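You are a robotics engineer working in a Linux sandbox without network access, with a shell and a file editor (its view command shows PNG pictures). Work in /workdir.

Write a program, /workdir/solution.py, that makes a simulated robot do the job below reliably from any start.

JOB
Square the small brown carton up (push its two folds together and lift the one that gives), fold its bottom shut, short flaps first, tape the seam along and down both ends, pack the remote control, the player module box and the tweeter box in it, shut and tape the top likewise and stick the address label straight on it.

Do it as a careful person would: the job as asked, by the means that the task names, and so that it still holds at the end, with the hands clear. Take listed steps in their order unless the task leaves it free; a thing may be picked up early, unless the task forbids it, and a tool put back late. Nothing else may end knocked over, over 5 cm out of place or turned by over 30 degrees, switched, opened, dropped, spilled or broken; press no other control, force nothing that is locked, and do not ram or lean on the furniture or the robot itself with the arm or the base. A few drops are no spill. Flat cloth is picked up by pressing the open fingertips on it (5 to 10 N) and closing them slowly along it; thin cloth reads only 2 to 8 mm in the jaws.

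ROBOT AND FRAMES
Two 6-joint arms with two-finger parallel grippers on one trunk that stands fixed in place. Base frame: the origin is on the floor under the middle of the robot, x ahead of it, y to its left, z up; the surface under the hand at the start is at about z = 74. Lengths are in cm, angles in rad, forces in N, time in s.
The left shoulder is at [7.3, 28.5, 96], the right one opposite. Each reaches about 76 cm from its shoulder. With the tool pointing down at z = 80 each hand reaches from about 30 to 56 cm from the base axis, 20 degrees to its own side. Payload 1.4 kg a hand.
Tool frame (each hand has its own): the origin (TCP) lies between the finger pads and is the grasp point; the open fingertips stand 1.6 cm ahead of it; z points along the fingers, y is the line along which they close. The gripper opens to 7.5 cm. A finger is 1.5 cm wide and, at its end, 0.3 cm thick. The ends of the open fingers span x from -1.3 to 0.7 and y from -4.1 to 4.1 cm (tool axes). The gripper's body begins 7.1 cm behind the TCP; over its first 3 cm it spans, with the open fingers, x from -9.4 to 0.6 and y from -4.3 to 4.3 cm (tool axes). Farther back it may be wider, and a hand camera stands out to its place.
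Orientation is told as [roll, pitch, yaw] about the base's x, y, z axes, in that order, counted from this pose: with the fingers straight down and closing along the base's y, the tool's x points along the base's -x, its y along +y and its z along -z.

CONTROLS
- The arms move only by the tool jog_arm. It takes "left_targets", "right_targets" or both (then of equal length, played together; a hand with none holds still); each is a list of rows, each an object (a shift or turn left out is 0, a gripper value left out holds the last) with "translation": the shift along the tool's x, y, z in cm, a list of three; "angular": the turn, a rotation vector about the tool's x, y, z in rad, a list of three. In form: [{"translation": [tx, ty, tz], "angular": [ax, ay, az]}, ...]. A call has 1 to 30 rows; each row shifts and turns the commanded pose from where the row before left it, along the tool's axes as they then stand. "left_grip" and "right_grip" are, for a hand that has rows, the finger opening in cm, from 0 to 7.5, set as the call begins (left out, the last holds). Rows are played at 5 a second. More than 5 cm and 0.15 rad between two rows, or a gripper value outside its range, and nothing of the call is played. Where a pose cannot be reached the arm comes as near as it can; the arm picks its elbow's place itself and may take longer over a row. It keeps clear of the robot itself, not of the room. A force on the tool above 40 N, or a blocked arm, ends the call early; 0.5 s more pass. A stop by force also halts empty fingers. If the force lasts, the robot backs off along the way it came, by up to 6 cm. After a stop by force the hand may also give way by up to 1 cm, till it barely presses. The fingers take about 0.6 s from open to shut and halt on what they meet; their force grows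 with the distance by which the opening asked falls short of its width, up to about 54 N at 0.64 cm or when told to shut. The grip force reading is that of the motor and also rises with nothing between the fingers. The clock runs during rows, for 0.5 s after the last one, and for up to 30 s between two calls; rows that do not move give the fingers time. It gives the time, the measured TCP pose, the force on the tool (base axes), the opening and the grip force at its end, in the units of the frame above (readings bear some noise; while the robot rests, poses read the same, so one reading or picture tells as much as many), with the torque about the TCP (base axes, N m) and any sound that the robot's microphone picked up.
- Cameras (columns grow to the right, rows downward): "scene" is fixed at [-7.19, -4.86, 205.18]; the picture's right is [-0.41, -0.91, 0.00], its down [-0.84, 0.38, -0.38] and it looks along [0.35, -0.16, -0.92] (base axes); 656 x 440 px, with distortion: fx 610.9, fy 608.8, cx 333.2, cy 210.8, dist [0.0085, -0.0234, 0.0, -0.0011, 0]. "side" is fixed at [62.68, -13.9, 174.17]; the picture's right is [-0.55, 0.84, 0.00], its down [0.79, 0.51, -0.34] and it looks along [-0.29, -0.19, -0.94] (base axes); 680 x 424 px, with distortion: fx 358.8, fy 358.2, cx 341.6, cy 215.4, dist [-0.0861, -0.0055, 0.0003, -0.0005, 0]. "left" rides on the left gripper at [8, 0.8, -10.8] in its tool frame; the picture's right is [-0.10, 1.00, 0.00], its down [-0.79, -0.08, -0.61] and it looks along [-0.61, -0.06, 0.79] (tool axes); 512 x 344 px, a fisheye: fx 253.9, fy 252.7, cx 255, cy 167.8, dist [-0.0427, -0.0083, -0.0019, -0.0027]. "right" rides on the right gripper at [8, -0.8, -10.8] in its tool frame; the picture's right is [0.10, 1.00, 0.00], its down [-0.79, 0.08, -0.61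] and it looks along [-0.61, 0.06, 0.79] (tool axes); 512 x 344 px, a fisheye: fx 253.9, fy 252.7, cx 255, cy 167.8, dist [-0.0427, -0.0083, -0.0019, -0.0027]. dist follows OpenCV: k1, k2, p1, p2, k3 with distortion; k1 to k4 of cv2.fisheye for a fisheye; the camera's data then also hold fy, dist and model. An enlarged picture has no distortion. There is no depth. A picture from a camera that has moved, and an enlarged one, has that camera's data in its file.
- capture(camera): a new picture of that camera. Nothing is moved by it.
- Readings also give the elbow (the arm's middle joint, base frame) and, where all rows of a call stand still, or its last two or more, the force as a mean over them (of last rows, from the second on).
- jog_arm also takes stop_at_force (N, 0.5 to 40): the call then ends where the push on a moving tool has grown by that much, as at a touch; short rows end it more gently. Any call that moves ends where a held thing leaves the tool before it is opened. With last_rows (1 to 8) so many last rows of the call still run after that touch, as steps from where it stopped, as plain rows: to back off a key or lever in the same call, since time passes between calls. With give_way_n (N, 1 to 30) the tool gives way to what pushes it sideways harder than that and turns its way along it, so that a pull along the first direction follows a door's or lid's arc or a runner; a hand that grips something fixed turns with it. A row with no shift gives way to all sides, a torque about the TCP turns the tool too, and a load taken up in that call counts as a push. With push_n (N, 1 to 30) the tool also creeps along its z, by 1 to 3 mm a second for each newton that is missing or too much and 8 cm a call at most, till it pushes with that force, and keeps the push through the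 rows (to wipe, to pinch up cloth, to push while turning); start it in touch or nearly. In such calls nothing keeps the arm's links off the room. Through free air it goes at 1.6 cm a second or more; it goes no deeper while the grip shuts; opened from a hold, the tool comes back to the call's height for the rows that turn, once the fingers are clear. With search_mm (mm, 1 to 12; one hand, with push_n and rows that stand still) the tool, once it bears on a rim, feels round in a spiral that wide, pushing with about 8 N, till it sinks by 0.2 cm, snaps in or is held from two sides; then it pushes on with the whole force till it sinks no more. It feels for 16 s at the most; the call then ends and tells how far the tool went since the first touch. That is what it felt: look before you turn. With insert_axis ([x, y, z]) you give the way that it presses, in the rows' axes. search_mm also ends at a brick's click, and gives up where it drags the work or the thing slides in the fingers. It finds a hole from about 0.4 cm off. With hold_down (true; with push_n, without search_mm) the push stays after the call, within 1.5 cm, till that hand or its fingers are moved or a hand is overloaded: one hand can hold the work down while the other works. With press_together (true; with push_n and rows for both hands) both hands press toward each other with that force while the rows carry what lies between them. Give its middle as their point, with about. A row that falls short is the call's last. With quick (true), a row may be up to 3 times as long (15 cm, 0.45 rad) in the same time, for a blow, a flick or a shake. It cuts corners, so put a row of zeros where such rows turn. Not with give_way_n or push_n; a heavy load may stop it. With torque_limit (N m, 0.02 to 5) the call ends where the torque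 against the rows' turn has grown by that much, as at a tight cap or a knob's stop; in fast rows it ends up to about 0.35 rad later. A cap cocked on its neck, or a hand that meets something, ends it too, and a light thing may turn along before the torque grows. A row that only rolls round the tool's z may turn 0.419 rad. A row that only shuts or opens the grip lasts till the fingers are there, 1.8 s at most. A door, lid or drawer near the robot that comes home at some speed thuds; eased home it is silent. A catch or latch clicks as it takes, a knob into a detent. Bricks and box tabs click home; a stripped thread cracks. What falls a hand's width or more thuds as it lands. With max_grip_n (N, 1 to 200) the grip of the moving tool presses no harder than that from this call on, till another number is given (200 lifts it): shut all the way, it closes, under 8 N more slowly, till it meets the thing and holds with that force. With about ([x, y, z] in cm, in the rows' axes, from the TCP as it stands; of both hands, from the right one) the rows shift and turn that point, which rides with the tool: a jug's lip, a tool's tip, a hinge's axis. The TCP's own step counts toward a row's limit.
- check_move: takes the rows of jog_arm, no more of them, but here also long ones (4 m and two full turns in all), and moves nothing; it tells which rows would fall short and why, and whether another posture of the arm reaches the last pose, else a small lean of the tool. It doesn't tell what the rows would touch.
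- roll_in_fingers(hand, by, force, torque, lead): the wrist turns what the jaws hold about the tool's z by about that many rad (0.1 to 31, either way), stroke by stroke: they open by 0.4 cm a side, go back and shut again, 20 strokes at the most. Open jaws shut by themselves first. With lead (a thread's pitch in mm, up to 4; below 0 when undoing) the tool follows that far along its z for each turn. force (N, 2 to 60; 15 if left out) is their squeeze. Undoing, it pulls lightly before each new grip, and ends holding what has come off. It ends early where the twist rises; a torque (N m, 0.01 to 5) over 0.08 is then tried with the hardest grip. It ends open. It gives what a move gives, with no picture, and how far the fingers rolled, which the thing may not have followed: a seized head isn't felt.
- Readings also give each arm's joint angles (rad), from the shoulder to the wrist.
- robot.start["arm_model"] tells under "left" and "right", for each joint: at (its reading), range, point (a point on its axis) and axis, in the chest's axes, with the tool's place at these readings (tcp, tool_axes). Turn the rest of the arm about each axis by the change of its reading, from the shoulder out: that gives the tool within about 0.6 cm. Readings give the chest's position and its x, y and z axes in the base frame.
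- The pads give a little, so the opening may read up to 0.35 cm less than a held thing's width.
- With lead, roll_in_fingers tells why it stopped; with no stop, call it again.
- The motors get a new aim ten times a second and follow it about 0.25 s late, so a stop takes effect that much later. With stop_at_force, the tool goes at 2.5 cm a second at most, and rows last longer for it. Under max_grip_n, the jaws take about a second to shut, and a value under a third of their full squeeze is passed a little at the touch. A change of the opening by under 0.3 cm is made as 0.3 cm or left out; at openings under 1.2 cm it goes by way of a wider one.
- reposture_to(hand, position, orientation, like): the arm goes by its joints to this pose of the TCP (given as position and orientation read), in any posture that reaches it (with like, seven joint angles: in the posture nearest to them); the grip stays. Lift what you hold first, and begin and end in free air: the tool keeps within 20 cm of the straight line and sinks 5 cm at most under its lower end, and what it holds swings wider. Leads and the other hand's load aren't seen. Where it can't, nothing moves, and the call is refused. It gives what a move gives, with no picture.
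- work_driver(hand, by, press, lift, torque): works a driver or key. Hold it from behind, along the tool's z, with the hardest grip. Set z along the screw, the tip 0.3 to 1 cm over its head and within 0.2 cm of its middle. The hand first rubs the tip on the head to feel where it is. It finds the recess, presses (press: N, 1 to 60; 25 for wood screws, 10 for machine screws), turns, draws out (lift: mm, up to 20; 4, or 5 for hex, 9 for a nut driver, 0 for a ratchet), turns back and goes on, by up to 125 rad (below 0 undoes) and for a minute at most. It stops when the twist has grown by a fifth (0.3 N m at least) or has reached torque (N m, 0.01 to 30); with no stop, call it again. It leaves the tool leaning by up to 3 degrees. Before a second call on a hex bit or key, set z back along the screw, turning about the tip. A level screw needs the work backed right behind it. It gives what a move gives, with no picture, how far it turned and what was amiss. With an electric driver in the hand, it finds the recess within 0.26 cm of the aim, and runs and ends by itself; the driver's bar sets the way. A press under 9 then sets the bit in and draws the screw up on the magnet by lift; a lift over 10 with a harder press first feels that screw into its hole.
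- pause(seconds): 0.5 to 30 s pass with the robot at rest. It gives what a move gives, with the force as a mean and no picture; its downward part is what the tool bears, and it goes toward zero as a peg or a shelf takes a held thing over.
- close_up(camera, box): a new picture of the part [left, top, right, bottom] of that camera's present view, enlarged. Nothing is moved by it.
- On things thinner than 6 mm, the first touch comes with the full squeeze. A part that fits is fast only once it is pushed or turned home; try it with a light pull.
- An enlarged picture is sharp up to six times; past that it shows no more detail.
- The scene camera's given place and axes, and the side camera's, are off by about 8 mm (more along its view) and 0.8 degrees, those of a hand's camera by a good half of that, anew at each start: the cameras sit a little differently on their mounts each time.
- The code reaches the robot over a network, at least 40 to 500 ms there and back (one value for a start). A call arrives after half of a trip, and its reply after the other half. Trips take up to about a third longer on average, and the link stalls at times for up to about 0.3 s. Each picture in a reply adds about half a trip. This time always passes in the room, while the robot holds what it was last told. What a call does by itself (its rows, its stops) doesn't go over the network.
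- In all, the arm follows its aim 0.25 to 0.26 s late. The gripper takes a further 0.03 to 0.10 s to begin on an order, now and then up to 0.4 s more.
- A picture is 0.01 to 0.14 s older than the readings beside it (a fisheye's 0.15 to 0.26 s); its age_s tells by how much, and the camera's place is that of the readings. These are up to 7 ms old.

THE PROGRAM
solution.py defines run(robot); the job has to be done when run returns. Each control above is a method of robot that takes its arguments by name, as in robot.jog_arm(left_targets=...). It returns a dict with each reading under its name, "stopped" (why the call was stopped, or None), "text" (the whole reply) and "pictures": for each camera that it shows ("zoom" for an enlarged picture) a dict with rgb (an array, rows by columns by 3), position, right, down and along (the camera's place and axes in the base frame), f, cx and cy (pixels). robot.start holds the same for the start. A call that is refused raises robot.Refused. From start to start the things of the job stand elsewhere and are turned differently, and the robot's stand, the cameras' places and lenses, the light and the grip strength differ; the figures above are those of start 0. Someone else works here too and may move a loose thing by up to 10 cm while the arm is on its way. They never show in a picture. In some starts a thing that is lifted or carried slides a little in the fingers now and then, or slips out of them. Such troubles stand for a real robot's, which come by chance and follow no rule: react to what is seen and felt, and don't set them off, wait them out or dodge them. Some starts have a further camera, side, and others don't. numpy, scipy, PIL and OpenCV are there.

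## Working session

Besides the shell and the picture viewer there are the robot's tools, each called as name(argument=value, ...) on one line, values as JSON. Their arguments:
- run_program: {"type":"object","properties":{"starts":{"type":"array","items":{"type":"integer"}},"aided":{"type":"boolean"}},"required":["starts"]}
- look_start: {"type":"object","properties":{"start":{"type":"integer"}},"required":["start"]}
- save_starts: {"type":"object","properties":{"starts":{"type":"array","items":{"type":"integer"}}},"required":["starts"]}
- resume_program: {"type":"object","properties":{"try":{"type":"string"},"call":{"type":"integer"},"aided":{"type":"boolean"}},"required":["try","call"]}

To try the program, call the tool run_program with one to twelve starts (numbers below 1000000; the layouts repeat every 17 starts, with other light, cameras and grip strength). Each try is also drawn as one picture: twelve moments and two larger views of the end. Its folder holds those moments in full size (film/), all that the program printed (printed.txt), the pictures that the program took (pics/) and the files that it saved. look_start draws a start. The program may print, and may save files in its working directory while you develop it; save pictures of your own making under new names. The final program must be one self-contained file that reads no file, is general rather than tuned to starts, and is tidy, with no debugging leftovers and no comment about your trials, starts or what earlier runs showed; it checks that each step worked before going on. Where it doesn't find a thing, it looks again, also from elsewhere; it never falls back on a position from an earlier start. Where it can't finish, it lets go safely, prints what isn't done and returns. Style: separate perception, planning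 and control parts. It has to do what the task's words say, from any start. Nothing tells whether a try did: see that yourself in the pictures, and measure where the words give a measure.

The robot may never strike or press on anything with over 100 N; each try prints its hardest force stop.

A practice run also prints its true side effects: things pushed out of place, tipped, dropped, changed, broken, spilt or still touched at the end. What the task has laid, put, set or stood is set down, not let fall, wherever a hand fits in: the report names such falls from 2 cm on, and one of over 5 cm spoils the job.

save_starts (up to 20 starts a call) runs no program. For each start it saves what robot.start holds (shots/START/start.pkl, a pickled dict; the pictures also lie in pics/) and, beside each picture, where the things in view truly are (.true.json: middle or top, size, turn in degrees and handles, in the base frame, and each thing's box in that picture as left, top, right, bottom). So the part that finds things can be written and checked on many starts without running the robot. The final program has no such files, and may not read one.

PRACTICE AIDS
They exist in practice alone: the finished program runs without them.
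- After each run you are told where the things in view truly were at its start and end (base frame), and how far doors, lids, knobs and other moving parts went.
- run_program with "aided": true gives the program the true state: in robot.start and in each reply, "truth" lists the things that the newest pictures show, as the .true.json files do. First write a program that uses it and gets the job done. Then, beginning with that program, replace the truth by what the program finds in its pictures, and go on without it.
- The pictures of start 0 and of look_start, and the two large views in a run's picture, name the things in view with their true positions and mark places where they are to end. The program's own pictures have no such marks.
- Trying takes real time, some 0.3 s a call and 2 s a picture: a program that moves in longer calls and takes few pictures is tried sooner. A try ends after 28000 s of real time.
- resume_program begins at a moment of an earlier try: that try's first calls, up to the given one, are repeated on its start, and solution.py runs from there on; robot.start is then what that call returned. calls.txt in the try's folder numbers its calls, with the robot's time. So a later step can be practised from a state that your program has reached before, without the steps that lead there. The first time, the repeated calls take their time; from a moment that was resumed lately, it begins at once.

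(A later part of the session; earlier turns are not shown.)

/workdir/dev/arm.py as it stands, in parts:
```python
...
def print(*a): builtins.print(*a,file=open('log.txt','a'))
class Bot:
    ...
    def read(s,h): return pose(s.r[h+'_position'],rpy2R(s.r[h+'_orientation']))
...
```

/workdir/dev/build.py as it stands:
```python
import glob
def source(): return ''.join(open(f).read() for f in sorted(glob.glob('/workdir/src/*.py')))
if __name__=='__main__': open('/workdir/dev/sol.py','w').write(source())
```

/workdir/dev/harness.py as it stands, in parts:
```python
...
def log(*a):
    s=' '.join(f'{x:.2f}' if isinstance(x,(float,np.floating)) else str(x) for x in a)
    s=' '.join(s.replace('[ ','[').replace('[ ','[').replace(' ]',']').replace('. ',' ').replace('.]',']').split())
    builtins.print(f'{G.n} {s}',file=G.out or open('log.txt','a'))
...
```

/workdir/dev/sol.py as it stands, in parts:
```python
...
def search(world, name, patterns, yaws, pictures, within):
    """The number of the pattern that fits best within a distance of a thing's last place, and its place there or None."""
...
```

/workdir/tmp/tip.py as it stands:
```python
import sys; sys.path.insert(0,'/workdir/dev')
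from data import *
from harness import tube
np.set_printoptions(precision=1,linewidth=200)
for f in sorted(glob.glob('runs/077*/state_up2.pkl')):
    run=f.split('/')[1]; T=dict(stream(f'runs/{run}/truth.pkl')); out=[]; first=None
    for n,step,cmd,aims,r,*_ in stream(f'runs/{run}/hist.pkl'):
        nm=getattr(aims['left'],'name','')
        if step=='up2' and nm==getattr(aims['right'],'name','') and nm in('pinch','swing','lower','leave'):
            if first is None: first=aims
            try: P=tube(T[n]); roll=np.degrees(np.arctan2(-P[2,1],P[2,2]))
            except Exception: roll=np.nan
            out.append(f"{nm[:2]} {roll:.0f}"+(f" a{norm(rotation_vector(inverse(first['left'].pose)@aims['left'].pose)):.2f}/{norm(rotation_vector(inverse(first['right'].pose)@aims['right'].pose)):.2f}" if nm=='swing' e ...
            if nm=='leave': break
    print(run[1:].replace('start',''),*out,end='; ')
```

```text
truly, at the start (base frame, cm): small brown carton middle [37.8, -23.3, 74.2], turned -136.0 degrees; remote control middle [40.1, -1.9, 74.9], turned 40.0 degrees; small brown carton inside top [34.9, -20.3, 81.3], turned -136.0 degrees; player module box middle [53.9, 10.1, 75.4], turned 80.0 degrees; tweeter box middle [48.0, 0.9, 75.8], turned 153.0 degrees; address label middle [60.7, -3.6, 81.5], turned -117.0 degrees; small brown carton left top flap middle [45.5, -26.9, 74.8], turned to 0.0 degrees (shut 90.0, open 0.0); small brown carton front top flap middle [43.6, -29.3, 74.2], turned to 0.0 degrees (shut 90.0, open 0.0); small brown carton left wall middle [39.9, -21.2, 74.8], turned to 2.0 degrees (shut 90.0, open 0.0); carton leaflet middle [51.7, -44.9, 87.3], turned -139.0 degrees; small brown carton back top flap middle [33.6, -39.1, 75.1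], turned to 0.0 degrees (shut 90.0, open 0.0); small brown carton back wall middle [27.8, -33.1, 75.1], turned to 178.0 degrees (shut 90.0, open 0.0); small brown carton left bottom flap middle [34.4, -15.5, 74.8], turned to 0.0 degrees (shut 90.0, open 0.0); small brown carton front bottom flap middle [31.9, -17.3, 74.2], turned to 0.0 degrees (shut 90.0, open 0.0); small brown carton back bottom flap middle [21.9, -27.1, 75.1], turned to 0.0 degrees (shut 90.0, open 0.0); small brown carton right bottom flap middle [20.0, -29.5, 74.4], turned to -0.0 degrees (shut 90.0, open 0.0)
truly, at the end (base frame, cm): small brown carton middle [47.2, -13.8, 79.0], turned -91.0 degrees; address label middle [36.5, -13.3, 84.0], turned 179.0 degrees; small brown carton back top flap middle [36.4, -14.1, 83.8], turned to 90.3 degrees (shut 90.0, open 0.0); small brown carton right top flap middle [39.8, -20.5, 83.4], turned to 90.0 degrees (shut 90.0, open 0.0); small brown carton front top flap middle [43.7, -13.7, 83.8], turned to 90.3 degrees (shut 90.0, open 0.0); small brown carton back wall middle [32.9, -14.0, 79.0], turned to 92.1 degrees (shut 90.0, open 0.0); small brown carton left top flap middle [40.3, -7.3, 83.4], turned to 90.0 degrees (shut 90.0, open 0.0); small brown carton right wall middle [39.9, -24.1, 79.0], turned to 87.9 degrees (shut 90.0, open 0.0); small brown carton left wall middle [40.2, -3.7, 79.0], turned to 87.9 degrees (shut 90.0, open 0.0); carton leaflet middle [51.7, -44.9, 87.3], turned -139.0 degrees; label feeder middle [63.6, -5.1, 77.7], turned -117.0 degrees
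truly, parts that move: small brown carton left top flap turns from 90 (shut) to 0 (open) degrees: 0 at the start, 0 to 116.5 on the way, 90 at the end; small brown carton front top flap turns from 90 (shut) to 0 (open) degrees: 0 at the start, -0.9 to 90.3 on the way, 90.3 at the end; small brown carton left wall turns from 90 (shut) to 0 (open) degrees: 2 at the start, 2 to 135 on the way, 87.9 at the end; small brown carton back top flap turns from 90 (shut) to 0 (open) degrees: 0 at the start, -12.6 to 90.4 on the way, 90.3 at the end; small brown carton back wall turns from 90 (shut) to 0 (open) degrees: 178 at the start, 45 to 178 on the way, 92.1 at the end; small brown carton left bottom flap turns from 90 (shut) to 0 (open) degrees: 0 at the start, 0 to 129.5 on the way, 89.7 at the end; small brown carton front bottom flap turns from 90 (shut) to 0 (open) degrees: 0 at the start, -0.9 to 90.4 on the way, 90 at the end; small brown carton back bottom flap turns from 90 (shut) to 0 (open) degrees: 0 at the start, -11.8 to 90.4 on the way, 90 at the end

start 74: the program ran to its end; ended at 1919 s after 1218 calls; force stops 1, the hardest at 40 N; side effects: none; picture: runs/078_start74/film.png
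truly, at the start (base frame, cm): remote control middle [55.9, -9.8, 74.9], turned -47.0 degrees; small brown carton inside top [43.1, -30.1, 81.3], turned -144.0 degrees; player module box middle [51.8, -1.0, 75.4], turned 76.0 degrees; tweeter box middle [69.8, -5.8, 75.8], turned -41.0 degrees; address label middle [60.3, -17.1, 81.5], turned -156.0 degrees; small brown carton back bottom flap middle [29.3, -34.8, 75.1], turned to 0.0 degrees (shut 90.0, open 0.0); small brown carton right bottom flap middle [27.1, -36.9, 74.4], turned to -0.0 degrees (shut 90.0, open 0.0); small brown carton back wall middle [34.2, -41.7, 75.1], turned to 178.0 degrees (shut 90.0, open 0.0); small brown carton front bottom flap middle [40.7, -26.7, 74.2], turned to 0.0 degrees (shut 90.0, open 0.0); small brown carton right wall middle [31.7, -43.4, 74.4], turned to 2.0 degrees (shut 90.0, open 0.0); small brown carton left bottom flap middle [43.4, -25.3, 74.8], turned to 0.0 degrees (shut 90.0, open 0.0); small brown carton left wall middle [48.0, -31.8, 74.8], turned to 2.0 degrees (shut 90.0, open 0.0); small brown carton back top flap middle [39.0, -48.5, 75.1], turned to 0.0 degrees (shut 90.0, open 0.0); small brown carton right top flap middle [36.4, -49.9, 74.4], turned to -0.0 degrees (shut 90.0, open 0.0); small brown carton front top flap middle [50.4, -40.3, 74.2], turned to 0.0 degrees (shut 90.0, open 0.0); small brown carton left top flap middle [52.7, -38.3, 74.8], turned to 0.0 degrees (shut 90.0, open 0.0)
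truly, at the end (base frame, cm): small brown carton middle [45.2, -22.6, 79.0], turned -96.0 degrees; address label middle [34.9, -21.6, 84.0], turned 175.0 degrees; small brown carton back top flap middle [34.4, -21.6, 83.8], turned to 90.3 degrees (shut 90.0, open 0.0); small brown carton right top flap middle [37.4, -28.6, 83.4], turned to 90.0 degrees (shut 90.0, open 0.0); small brown carton front top flap middle [41.6, -22.3, 83.8], turned to 90.3 degrees (shut 90.0, open 0.0); small brown carton back wall middle [30.9, -21.3, 79.0], turned to 90.3 degrees (shut 90.0, open 0.0); small brown carton left top flap middle [38.7, -15.4, 83.4], turned to 90.0 degrees (shut 90.0, open 0.0); small brown carton right wall middle [37.0, -32.1, 79.0], turned to 89.7 degrees (shut 90.0, open 0.0); small brown carton left wall middle [39.0, -11.8, 79.0], turned to 89.7 degrees (shut 90.0, open 0.0); label feeder middle [61.6, -20.1, 77.7], turned -156.0 degrees; red tape gun middle [8.9, -56.2, 76.9], turned -23.0 degrees
truly, parts that move: small brown carton back bottom flap turns from 90 (shut) to 0 (open) degrees: 0 at the start, -10.4 to 90.3 on the way, 90 at the end; small brown carton right bottom flap turns from 90 (shut) to 0 (open) degrees: -0 at the start, -0.8 to 118.6 on the way, 89.7 at the end; small brown carton back wall turns from 90 (shut) to 0 (open) degrees: 178 at the start, 45 to 178 on the way, 90.3 at the end; small brown carton front bottom flap turns from 90 (shut) to 0 (open) degrees: 0 at the start, -0.2 to 90.4 on the way, 90 at the end; small brown carton right wall turns from 90 (shut) to 0 (open) degrees: 2 at the start, 2 to 135 on the way, 89.7 at the end; small brown carton left bottom flap turns from 90 (shut) to 0 (open) degrees: 0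 at the start, 0 to 129.5 on the way, 89.7 at the end; small brown carton left wall turns from 90 (shut) to 0 (open) degrees: 2 at the start, 2 to 135 on the way, 89.7 at the end; small brown carton back top flap turns from 90 (shut) to 0 (open) degrees: 0 at the start, -11.8 to 90.4 on the way, 90.3 at the end

start 79: the program ran to its end; ended at 1307 s after 957 calls; force stops 1, the hardest at 40 N; side effects: none; picture: runs/078_start79/film.png
truly, at the start (base frame, cm): remote control middle [55.8, -10.2, 74.9], turned 41.0 degrees; small brown carton inside top [30.2, -15.6, 81.3], turned -138.0 degrees; player module box middle [39.9, -0.5, 75.4], turned 134.0 degrees; tweeter box middle [55.5, 10.3, 75.8], turned -46.0 degrees; address label middle [63.5, -2.1, 81.5], turned -119.0 degrees; small brown carton left wall middle [35.2, -16.7, 74.8], turned to 2.0 degrees (shut 90.0, open 0.0); small brown carton left top flap middle [40.6, -22.6, 74.8], turned to 0.0 degrees (shut 90.0, open 0.0); small brown carton front top flap middle [38.7, -24.9, 74.2], turned to 0.0 degrees (shut 90.0, open 0.0); small brown carton back wall middle [22.7, -28.2, 75.1], turned to 178.0 degrees (shut 90.0, open 0.0); small brown carton back top flap middle [28.3, -34.4, 75.1], turned to 0.0 degrees (shut 90.0, open 0.0); small brown carton left bottom flap middle [29.8, -10.8, 74.8], turned to 0.0 degrees (shut 90.0, open 0.0); small brown carton front bottom flap middle [27.4, -12.5, 74.2], turned to 0.0 degrees (shut 90.0, open 0.0); small brown carton back bottom flap middle [17.0, -22.0, 75.1], turned to 0.0 degrees (shut 90.0, open 0.0); carton leaflet middle [49.6, -54.7, 87.3], turned -124.0 degrees; red tape gun middle [10.7, -55.0, 76.9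], turned -30.0 degrees; label feeder middle [66.3, -3.7, 77.7], turned -119.0 degrees
truly, at the end (base frame, cm): small brown carton middle [47.2, -13.7, 79.0], turned -91.0 degrees; address label middle [36.3, -13.4, 84.0], turned -180.0 degrees; small brown carton back top flap middle [36.4, -13.6, 83.8], turned to 90.3 degrees (shut 90.0, open 0.0); small brown carton right top flap middle [39.8, -20.2, 83.4], turned to 90.0 degrees (shut 90.0, open 0.0); small brown carton front top flap middle [43.6, -13.6, 83.8], turned to 90.3 degrees (shut 90.0, open 0.0); small brown carton back wall middle [32.8, -13.5, 79.0], turned to 90.5 degrees (shut 90.0, open 0.0); small brown carton left top flap middle [40.1, -7.0, 83.4], turned to 90.0 degrees (shut 90.0, open 0.0); small brown carton right wall middle [39.8, -23.8, 79.0], turned to 89.5 degrees (shut 90.0, open 0.0); small brown carton left wall middle [40.2, -3.4, 79.0], turned to 89.5 degrees (shut 90.0, open 0.0)
truly, parts that move: small brown carton left wall turns from 90 (shut) to 0 (open) degrees: 2 at the start, 2 to 135 on the way, 89.5 at the end; small brown carton left top flap turns from 90 (shut) to 0 (open) degrees: 0 at the start, 0 to 117.1 on the way, 90 at the end; small brown carton front top flap turns from 90 (shut) to 0 (open) degrees: 0 at the start, -0.4 to 90.4 on the way, 90.3 at the end; small brown carton back wall turns from 90 (shut) to 0 (open) degrees: 178 at the start, 45 to 178 on the way, 90.5 at the end; small brown carton back top flap turns from 90 (shut) to 0 (open) degrees: 0 at the start, -11.7 to 90.4 on the way, 90.3 at the end; small brown carton left bottom flap turns from 90 (shut) to 0 (open) degrees: 0 at the start, 0 to 129.2 on the way, 89.7 at the end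; small brown carton front bottom flap turns from 90 (shut) to 0 (open) degrees: 0 at the start, -0.2 to 90.4 on the way, 90 at the end; small brown carton back bottom flap turns from 90 (shut) to 0 (open) degrees: 0 at the start, -11.4 to 90.4 on the way, 90 at the end
```

```bash
cd /workdir && cat > dev/sum.sh <<'E'
#!/bin/bash
# sum.sh RUNNUMBER: troubles of each start
cd /workdir; for r in runs/$1_*; do echo -n "${r#runs/$1_start}: "; egrep "TROUB|TEXT|tight|FAIL|== end" $r/log.txt | egrep -v "r:self:set_down|TROUBLE a move was stopped" | sed -E 's/TEXT //; s/\(right hand\): /r /; s/\(left hand\): /l /; s/the held thing left the tool/SLIP/; s/the force on the tool passed its limit at //; s/\(1 is at the shoulder\)//; s/row [0-9]+ \(row [0-9]+: //; s/ and [0-9.]+ rad\)//; s/_jog:[0-9]+ //g' | cut -c1-100 | uniq -f1 | tr '\n' ';'; echo; done
E
chmod +x dev/sum.sh; dev/sum.sh 078; sed -i 's/077\*/078*/' tmp/tip.py; python3 tmp/tip.py
```

```text
68: 965 == end t=1416 cpu=199;
69: 923 == end t=1206 cpu=197;
71: 966 == end t=1286 cpu=183;
73: 954 == end t=1696 cpu=219;
74: 176 stop 5 r 40 N;291 TROUBLE the carton is not as expected seal:3204 shut:3089 check_flaps:2685 expect:2680;1218 == end t=1918 cpu=639;
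75: 1013 == end t=1370 cpu=253;
76: 171 tight square carto lift -0.06 r:self:strain7@30;185 tight square carto lift -0.12 r:self:strain7@30;200 tight square carto lift -0.93 r:obst:lower1@9;866 stop 7 r SLIP;1119 == end t=1658 cpu=276;
79: 945 stop 6 r 40 N;957 == end t=1306 cpu=200;
82: 967 == end t=1614 cpu=219;
83: 115 stop 6 l 40 N;443 tight up2 carto lower -0.25 pair/swept;987 == end t=1444 cpu=328;
84: 942 == end t=1421 cpu=210;
92: 68 right: meets the robot's body; short by 2.4 cm;68 TROUBLE a hand does not reach its aim go_to:2532 travel:2589 follow:2347 _play:2425 _give_up:2459;155 right: meets the robot's body; short by 0.4 cm;156 right: meets the robot's body; short by 1.7 cm;157 right: meets the robot's body; short by 1.3 cm / stop 2 l the force on the tool passed its;159 right: meets the robot's body; short by 0.3 cm;160 right: meets the robot's body; short by 0.4 cm;161 right: meets the robot's body; short by 0.5 cm;162 right: meets the robot's body; short by 0.8 cm;163 right: meets the robot's body; short by 0.9 cm;164 right: meets the robot's body; short by 1.1 cm;165 right: meets the robot's body; short by 1.4 cm;166 right: meets the robot's body; short by 1.5 cm;167 right: meets the robot's body; short by 1.8 cm;168 right: meets the robot's body; short by 2.0 cm;169 right: meets the robot's body; short by 2.4 cm;169 TROUBLE a hand does not reach its aim _give_up:2459;953 tight seal3 carto roll -0.18 r:self:press8@43;1150 == end t=2011 cpu=294;
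78_68 pi 90 sw -15 a1.25/1.25 lo 0 le 0; 78_69 pi 90 sw -15 a1.25/0.85 lo -7 le 0; 78_71 pi 90 sw -26 a1.25/1.25 lo -19 le 0; 78_73 pi 90 sw -3 a1.25/0.65 lo 0 le 0; 78_74 pi 90 sw -3 a1.25/1.05 lo 0 le 0; 78_75 pi 89 sw 6 a1.25/0.45 lo 0 le 0; 78_76 pi 90 sw 4 a1.25/0.85 lo 0 le 0; 78_79 pi 90 sw 13 a1.25/0.85 lo 0 le 0; 78_82 pi 90 sw -7 a1.25/1.05 lo 0 le 0; 78_83 pi 90 sw -10 a1.17/1.00 lo 0 le 0; 78_84 pi 90 sw -5 a1.25/0.85 lo 0 le 0; 78_92 pi 89 sw 9 a1.25/0.65 lo 0 le 0; 
```

```bash
cd /workdir && python3 dev/build.py && wc -l dev/sol.py src/*.py
```

```text
  3353 dev/sol.py
   164 src/a_geometry.py
   316 src/b_models.py
   163 src/c1_pictures.py
   115 src/c2_search.py
   198 src/c3_fit.py
    69 src/c4_eyes.py
   246 src/c5_things.py
   188 src/d1_planning.py
   522 src/d2_plans.py
   242 src/d3_places.py
   236 src/e_control.py
   231 src/f_work.py
    37 src/g1_survey.py
   101 src/g2_things.py
   185 src/g3_carton.py
   192 src/g4_tape.py
    96 src/g5_pack.py
    52 src/h_run.py
  6706 total
```

```bash
cd /workdir && cat src/h_run.py && cat dev/build.py && cat tmp/sol_auto.py && cat dev/dry.sh
```

```text
# =============================================================================
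# The job: its steps in their order
# =============================================================================

def stand_clear(work):
    work.look_around(dict.fromkeys(HANDS, origin(work.world.carton.top)))


STEPS = (('find the things', survey),
         ('make room', make_room),
         ('square the carton up', square_up),
         ('stand it bottom up', stand_up),
         ('shut the bottom and tape it from one end', seal),
         ('turn it end for end', turn_about),
         ('tape the bottom from the other end', seal),
         ('stand it on its bottom', stand_up),
         *((f'pack the {name}', partial(pack, name=name)) for name in BERTHS),
         ('shut the top and tape it from one end', seal),
         ('turn it end for end', turn_about),
         ('tape the top from the other end', seal),
         ('stick the label on', stick_label),
         ('take the hands clear', stand_clear))
ATTEMPTS = 7


def persist(work, step):
    """Do a step; after trouble, let go and take it up again. Returns the last trouble if it cannot be done."""
    work.immovable = set()
    for _ in range(ATTEMPTS):
        try:
            work.review()
            if work.outcomes:
                work.judge()
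            step(work)
            return None
        except Trouble as trouble:
            last = trouble
        for _ in range(3):
            with suppress(Trouble):
                let_go(work)
                break
    return last


def run(robot):
    work = Work(robot)
    for number, (_, step) in enumerate(STEPS):
        if trouble := persist(work, step):
            print(f'Stopped because {trouble}. Not done: ' + '; '.join(what for what, _ in STEPS[number:]) + '.')
            return
import glob
def source(): return ''.join(open(f).read() for f in sorted(glob.glob('/workdir/src/*.py')))
if __name__=='__main__': open('/workdir/dev/sol.py','w').write(source())
import sys; sys.path.insert(0,'/workdir/dev')
from harness import *
G.abort=False; G.patience=6; G.tight=.3
def run(robot): auto(robot)
#!/bin/bash
cd /workdir; python3 dev/build.py && python3 dev/fake.py ${@:-0} 2>&1 | egrep -v "^[0-9]+ (F |fit|see)" | tail -${N:-4} | cut -c1-200
```

```bash
cd /workdir && (python3 -m pyflakes dev/sol.py || true) 2>&1 | head; cat > tmp/unused.py <<'EOF'
import ast,collections,re
src=open('/workdir/dev/sol.py').read()
t=ast.parse(src)
defs=[]
for n in t.body:
    if isinstance(n,(ast.FunctionDef,ast.ClassDef)):
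        defs.append(n.name)
        if isinstance(n,ast.ClassDef):
            for m in n.body:
                if isinstance(m,ast.FunctionDef): defs.append(m.name)
    elif isinstance(n,ast.Assign):
        for x in ast.walk(n):
            if isinstance(x,ast.Name) and isinstance(x.ctx,ast.Store): defs.append(x.id)
    elif isinstance(n,(ast.Import,ast.ImportFrom)):
        for a in n.names: defs.append((a.asname or a.name).split('.')[0])
use=collections.Counter()
for x in ast.walk(t):
    if isinstance(x,ast.Name) and isinstance(x.ctx,ast.Load): use[x.id]+=1
    if isinstance(x,ast.Attribute) and isinstance(x.ctx,ast.Load): use[x.attr]+=1
print('unused',[d for d in defs if not use[d] and not d.startswith('__')])
top=[n.name for n in t.body if isinstance(n,(ast.FunctionDef,ast.ClassDef))]
print('dups',[k for k,v in collections.Counter(top).items() if v>1])
# attributes stored but never loaded
st={x.attr for x in ast.walk(t) if isinstance(x,ast.Attribute) and isinstance(x.ctx,ast.Store)}
print('attrs',[a for a in st if not use[a]])
# unused locals/params
for f in ast.walk(t):
    if isinstance(f,ast.FunctionDef):
        loads={x.id for x in ast.walk(f) if isinstance(x,ast.Name) and isinstance(x.ctx,ast.Load)}
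        stores={x.id for x in ast.walk(f) if isinstance(x,ast.Name) and isinstance(x.ctx,ast.Store)}|{a.arg for a in f.args.args+f.args.kwonlyargs}
        u=[s for s in stores-loads if s not in('_','self')]
        if u: print(f.name,u)
import builtins
allstores={x.id for x in ast.walk(t) if isinstance(x,ast.Name) and isinstance(x.ctx,ast.Store)}|set(defs)|{a.arg for f in ast.walk(t) if isinstance(f,ast.arguments) for a in f.args+f.kwonlyargs+[x for x in (f.vararg,f.kwarg) if x]}|{f.name for f in ast.walk(t) if isinstance(f,(ast.FunctionDef,ast.ExceptHandler))}
print('undefined',{x.id for x in ast.walk(t) if isinstance(x,ast.Name)}-allstores-set(dir(builtins)))
print('long lines',[i+1 for i,l in enumerate(src.split('\n')) if len(l)>120])
for i,l in enumerate(src.split('\n')):
    if re.search(r'print\(|open\(|truth|trial|\bstart \d|\brun \d|TODO|debug|pickle|imwrite',l): print(i+1,l)
EOF
python3 tmp/unused.py
```

```text
python3.13: No module named pyflakes
unused ['_', 'run']
dups []
attrs []
match ['score']
undefined set()
long lines [201, 244, 444, 445, 479, 590, 601, 635, 736, 740, 741, 748, 756, 822, 836, 842, 846, 858, 860, 931, 937, 954, 956, 984, 989, 1045, 1049, 1068, 1075, 1077, 1081, 1096, 1123, 1128, 1144, 1157, 1164, 1168, 1202, 1207, 1209, 1214, 1228, 1255, 1312, 1317, 1359, 1360, 1361, 1400, 1410, 1412, 1477, 1508, 1516, 1542, 1544, 1571, 1572, 1576, 1581, 1585, 1589, 1595, 1605, 1607, 1624, 1625, 1630, 1668, 1672, 1677, 1681, 1695, 1697, 1713, 1735, 1741, 1743, 1755, 1772, 1775, 1809, 1822, 1824, 1853, 1868, 1870, 1871, 1876, 1877, 1882, 1904, 1905, 1927, 1963, 1964, 1974, 2004, 2088, 2091, 2092, 2121, 2133, 2144, 2154, 2155, 2185, 2201, 2206, 2326, 2377, 2425, 2426, 2434, 2442, 2454, 2499, 2525, 2529, 2563, 2574, 2577, 2589, 2592, 2609, 2611, 2654, 2669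, 2684, 2740, 2795, 2802, 2813, 2861, 2864, 2985, 2994, 2995, 3120, 3165, 3265]
882         trials = centre + 1.2 * np.random.default_rng(0).normal(size=(1500, len(ways))) @ ways
883         changes = np.vstack([changes, trials[np.argsort(-merit(trials, blur, len(slopes) // 200 + 1))[:10]]])
948         trial = Calibration(errors)
949         tool = trial.arm(hand).pose(picture.joints[hand])
950         return picture.project(apply(picture.pose @ inverse(trial.camera_pose(picture)) @ tool, fingers))
1138     trials = list(states)
1144             trials += [replace(state.placed(guess), yaw=yaw) for yaw in [heading(guess), *([] if flat else state.yaw + span(-.35, .35, .35))]]
1145     return best(map(from_afar, trials))
1193         trials = np.r_[carton.flaps[flap], angles]
1194         scores = [evidence(carton.folded({flap: angle}).boxes()) for angle in trials] - 2 * (trials != trials[0])
1195         carton = carton.folded({flap: trials[np.argmax(scores - np.minimum(30 * abs(trials - trials[0]), 12))]})
2024 def footprint(calibration, ways, numbers):
2807     set_aside(work, hindrance, footprint(work.calibration, ways, numbers) + work_zone(work.spot))
3352             print(f'Stopped because {trouble}. Not done: ' + '; '.join(what for what, _ in STEPS[number:]) + '.')
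```

```bash
cd /workdir && python3 dev/tapes.py 078 2>&1 | tail -3
```

```text
(no output)
```

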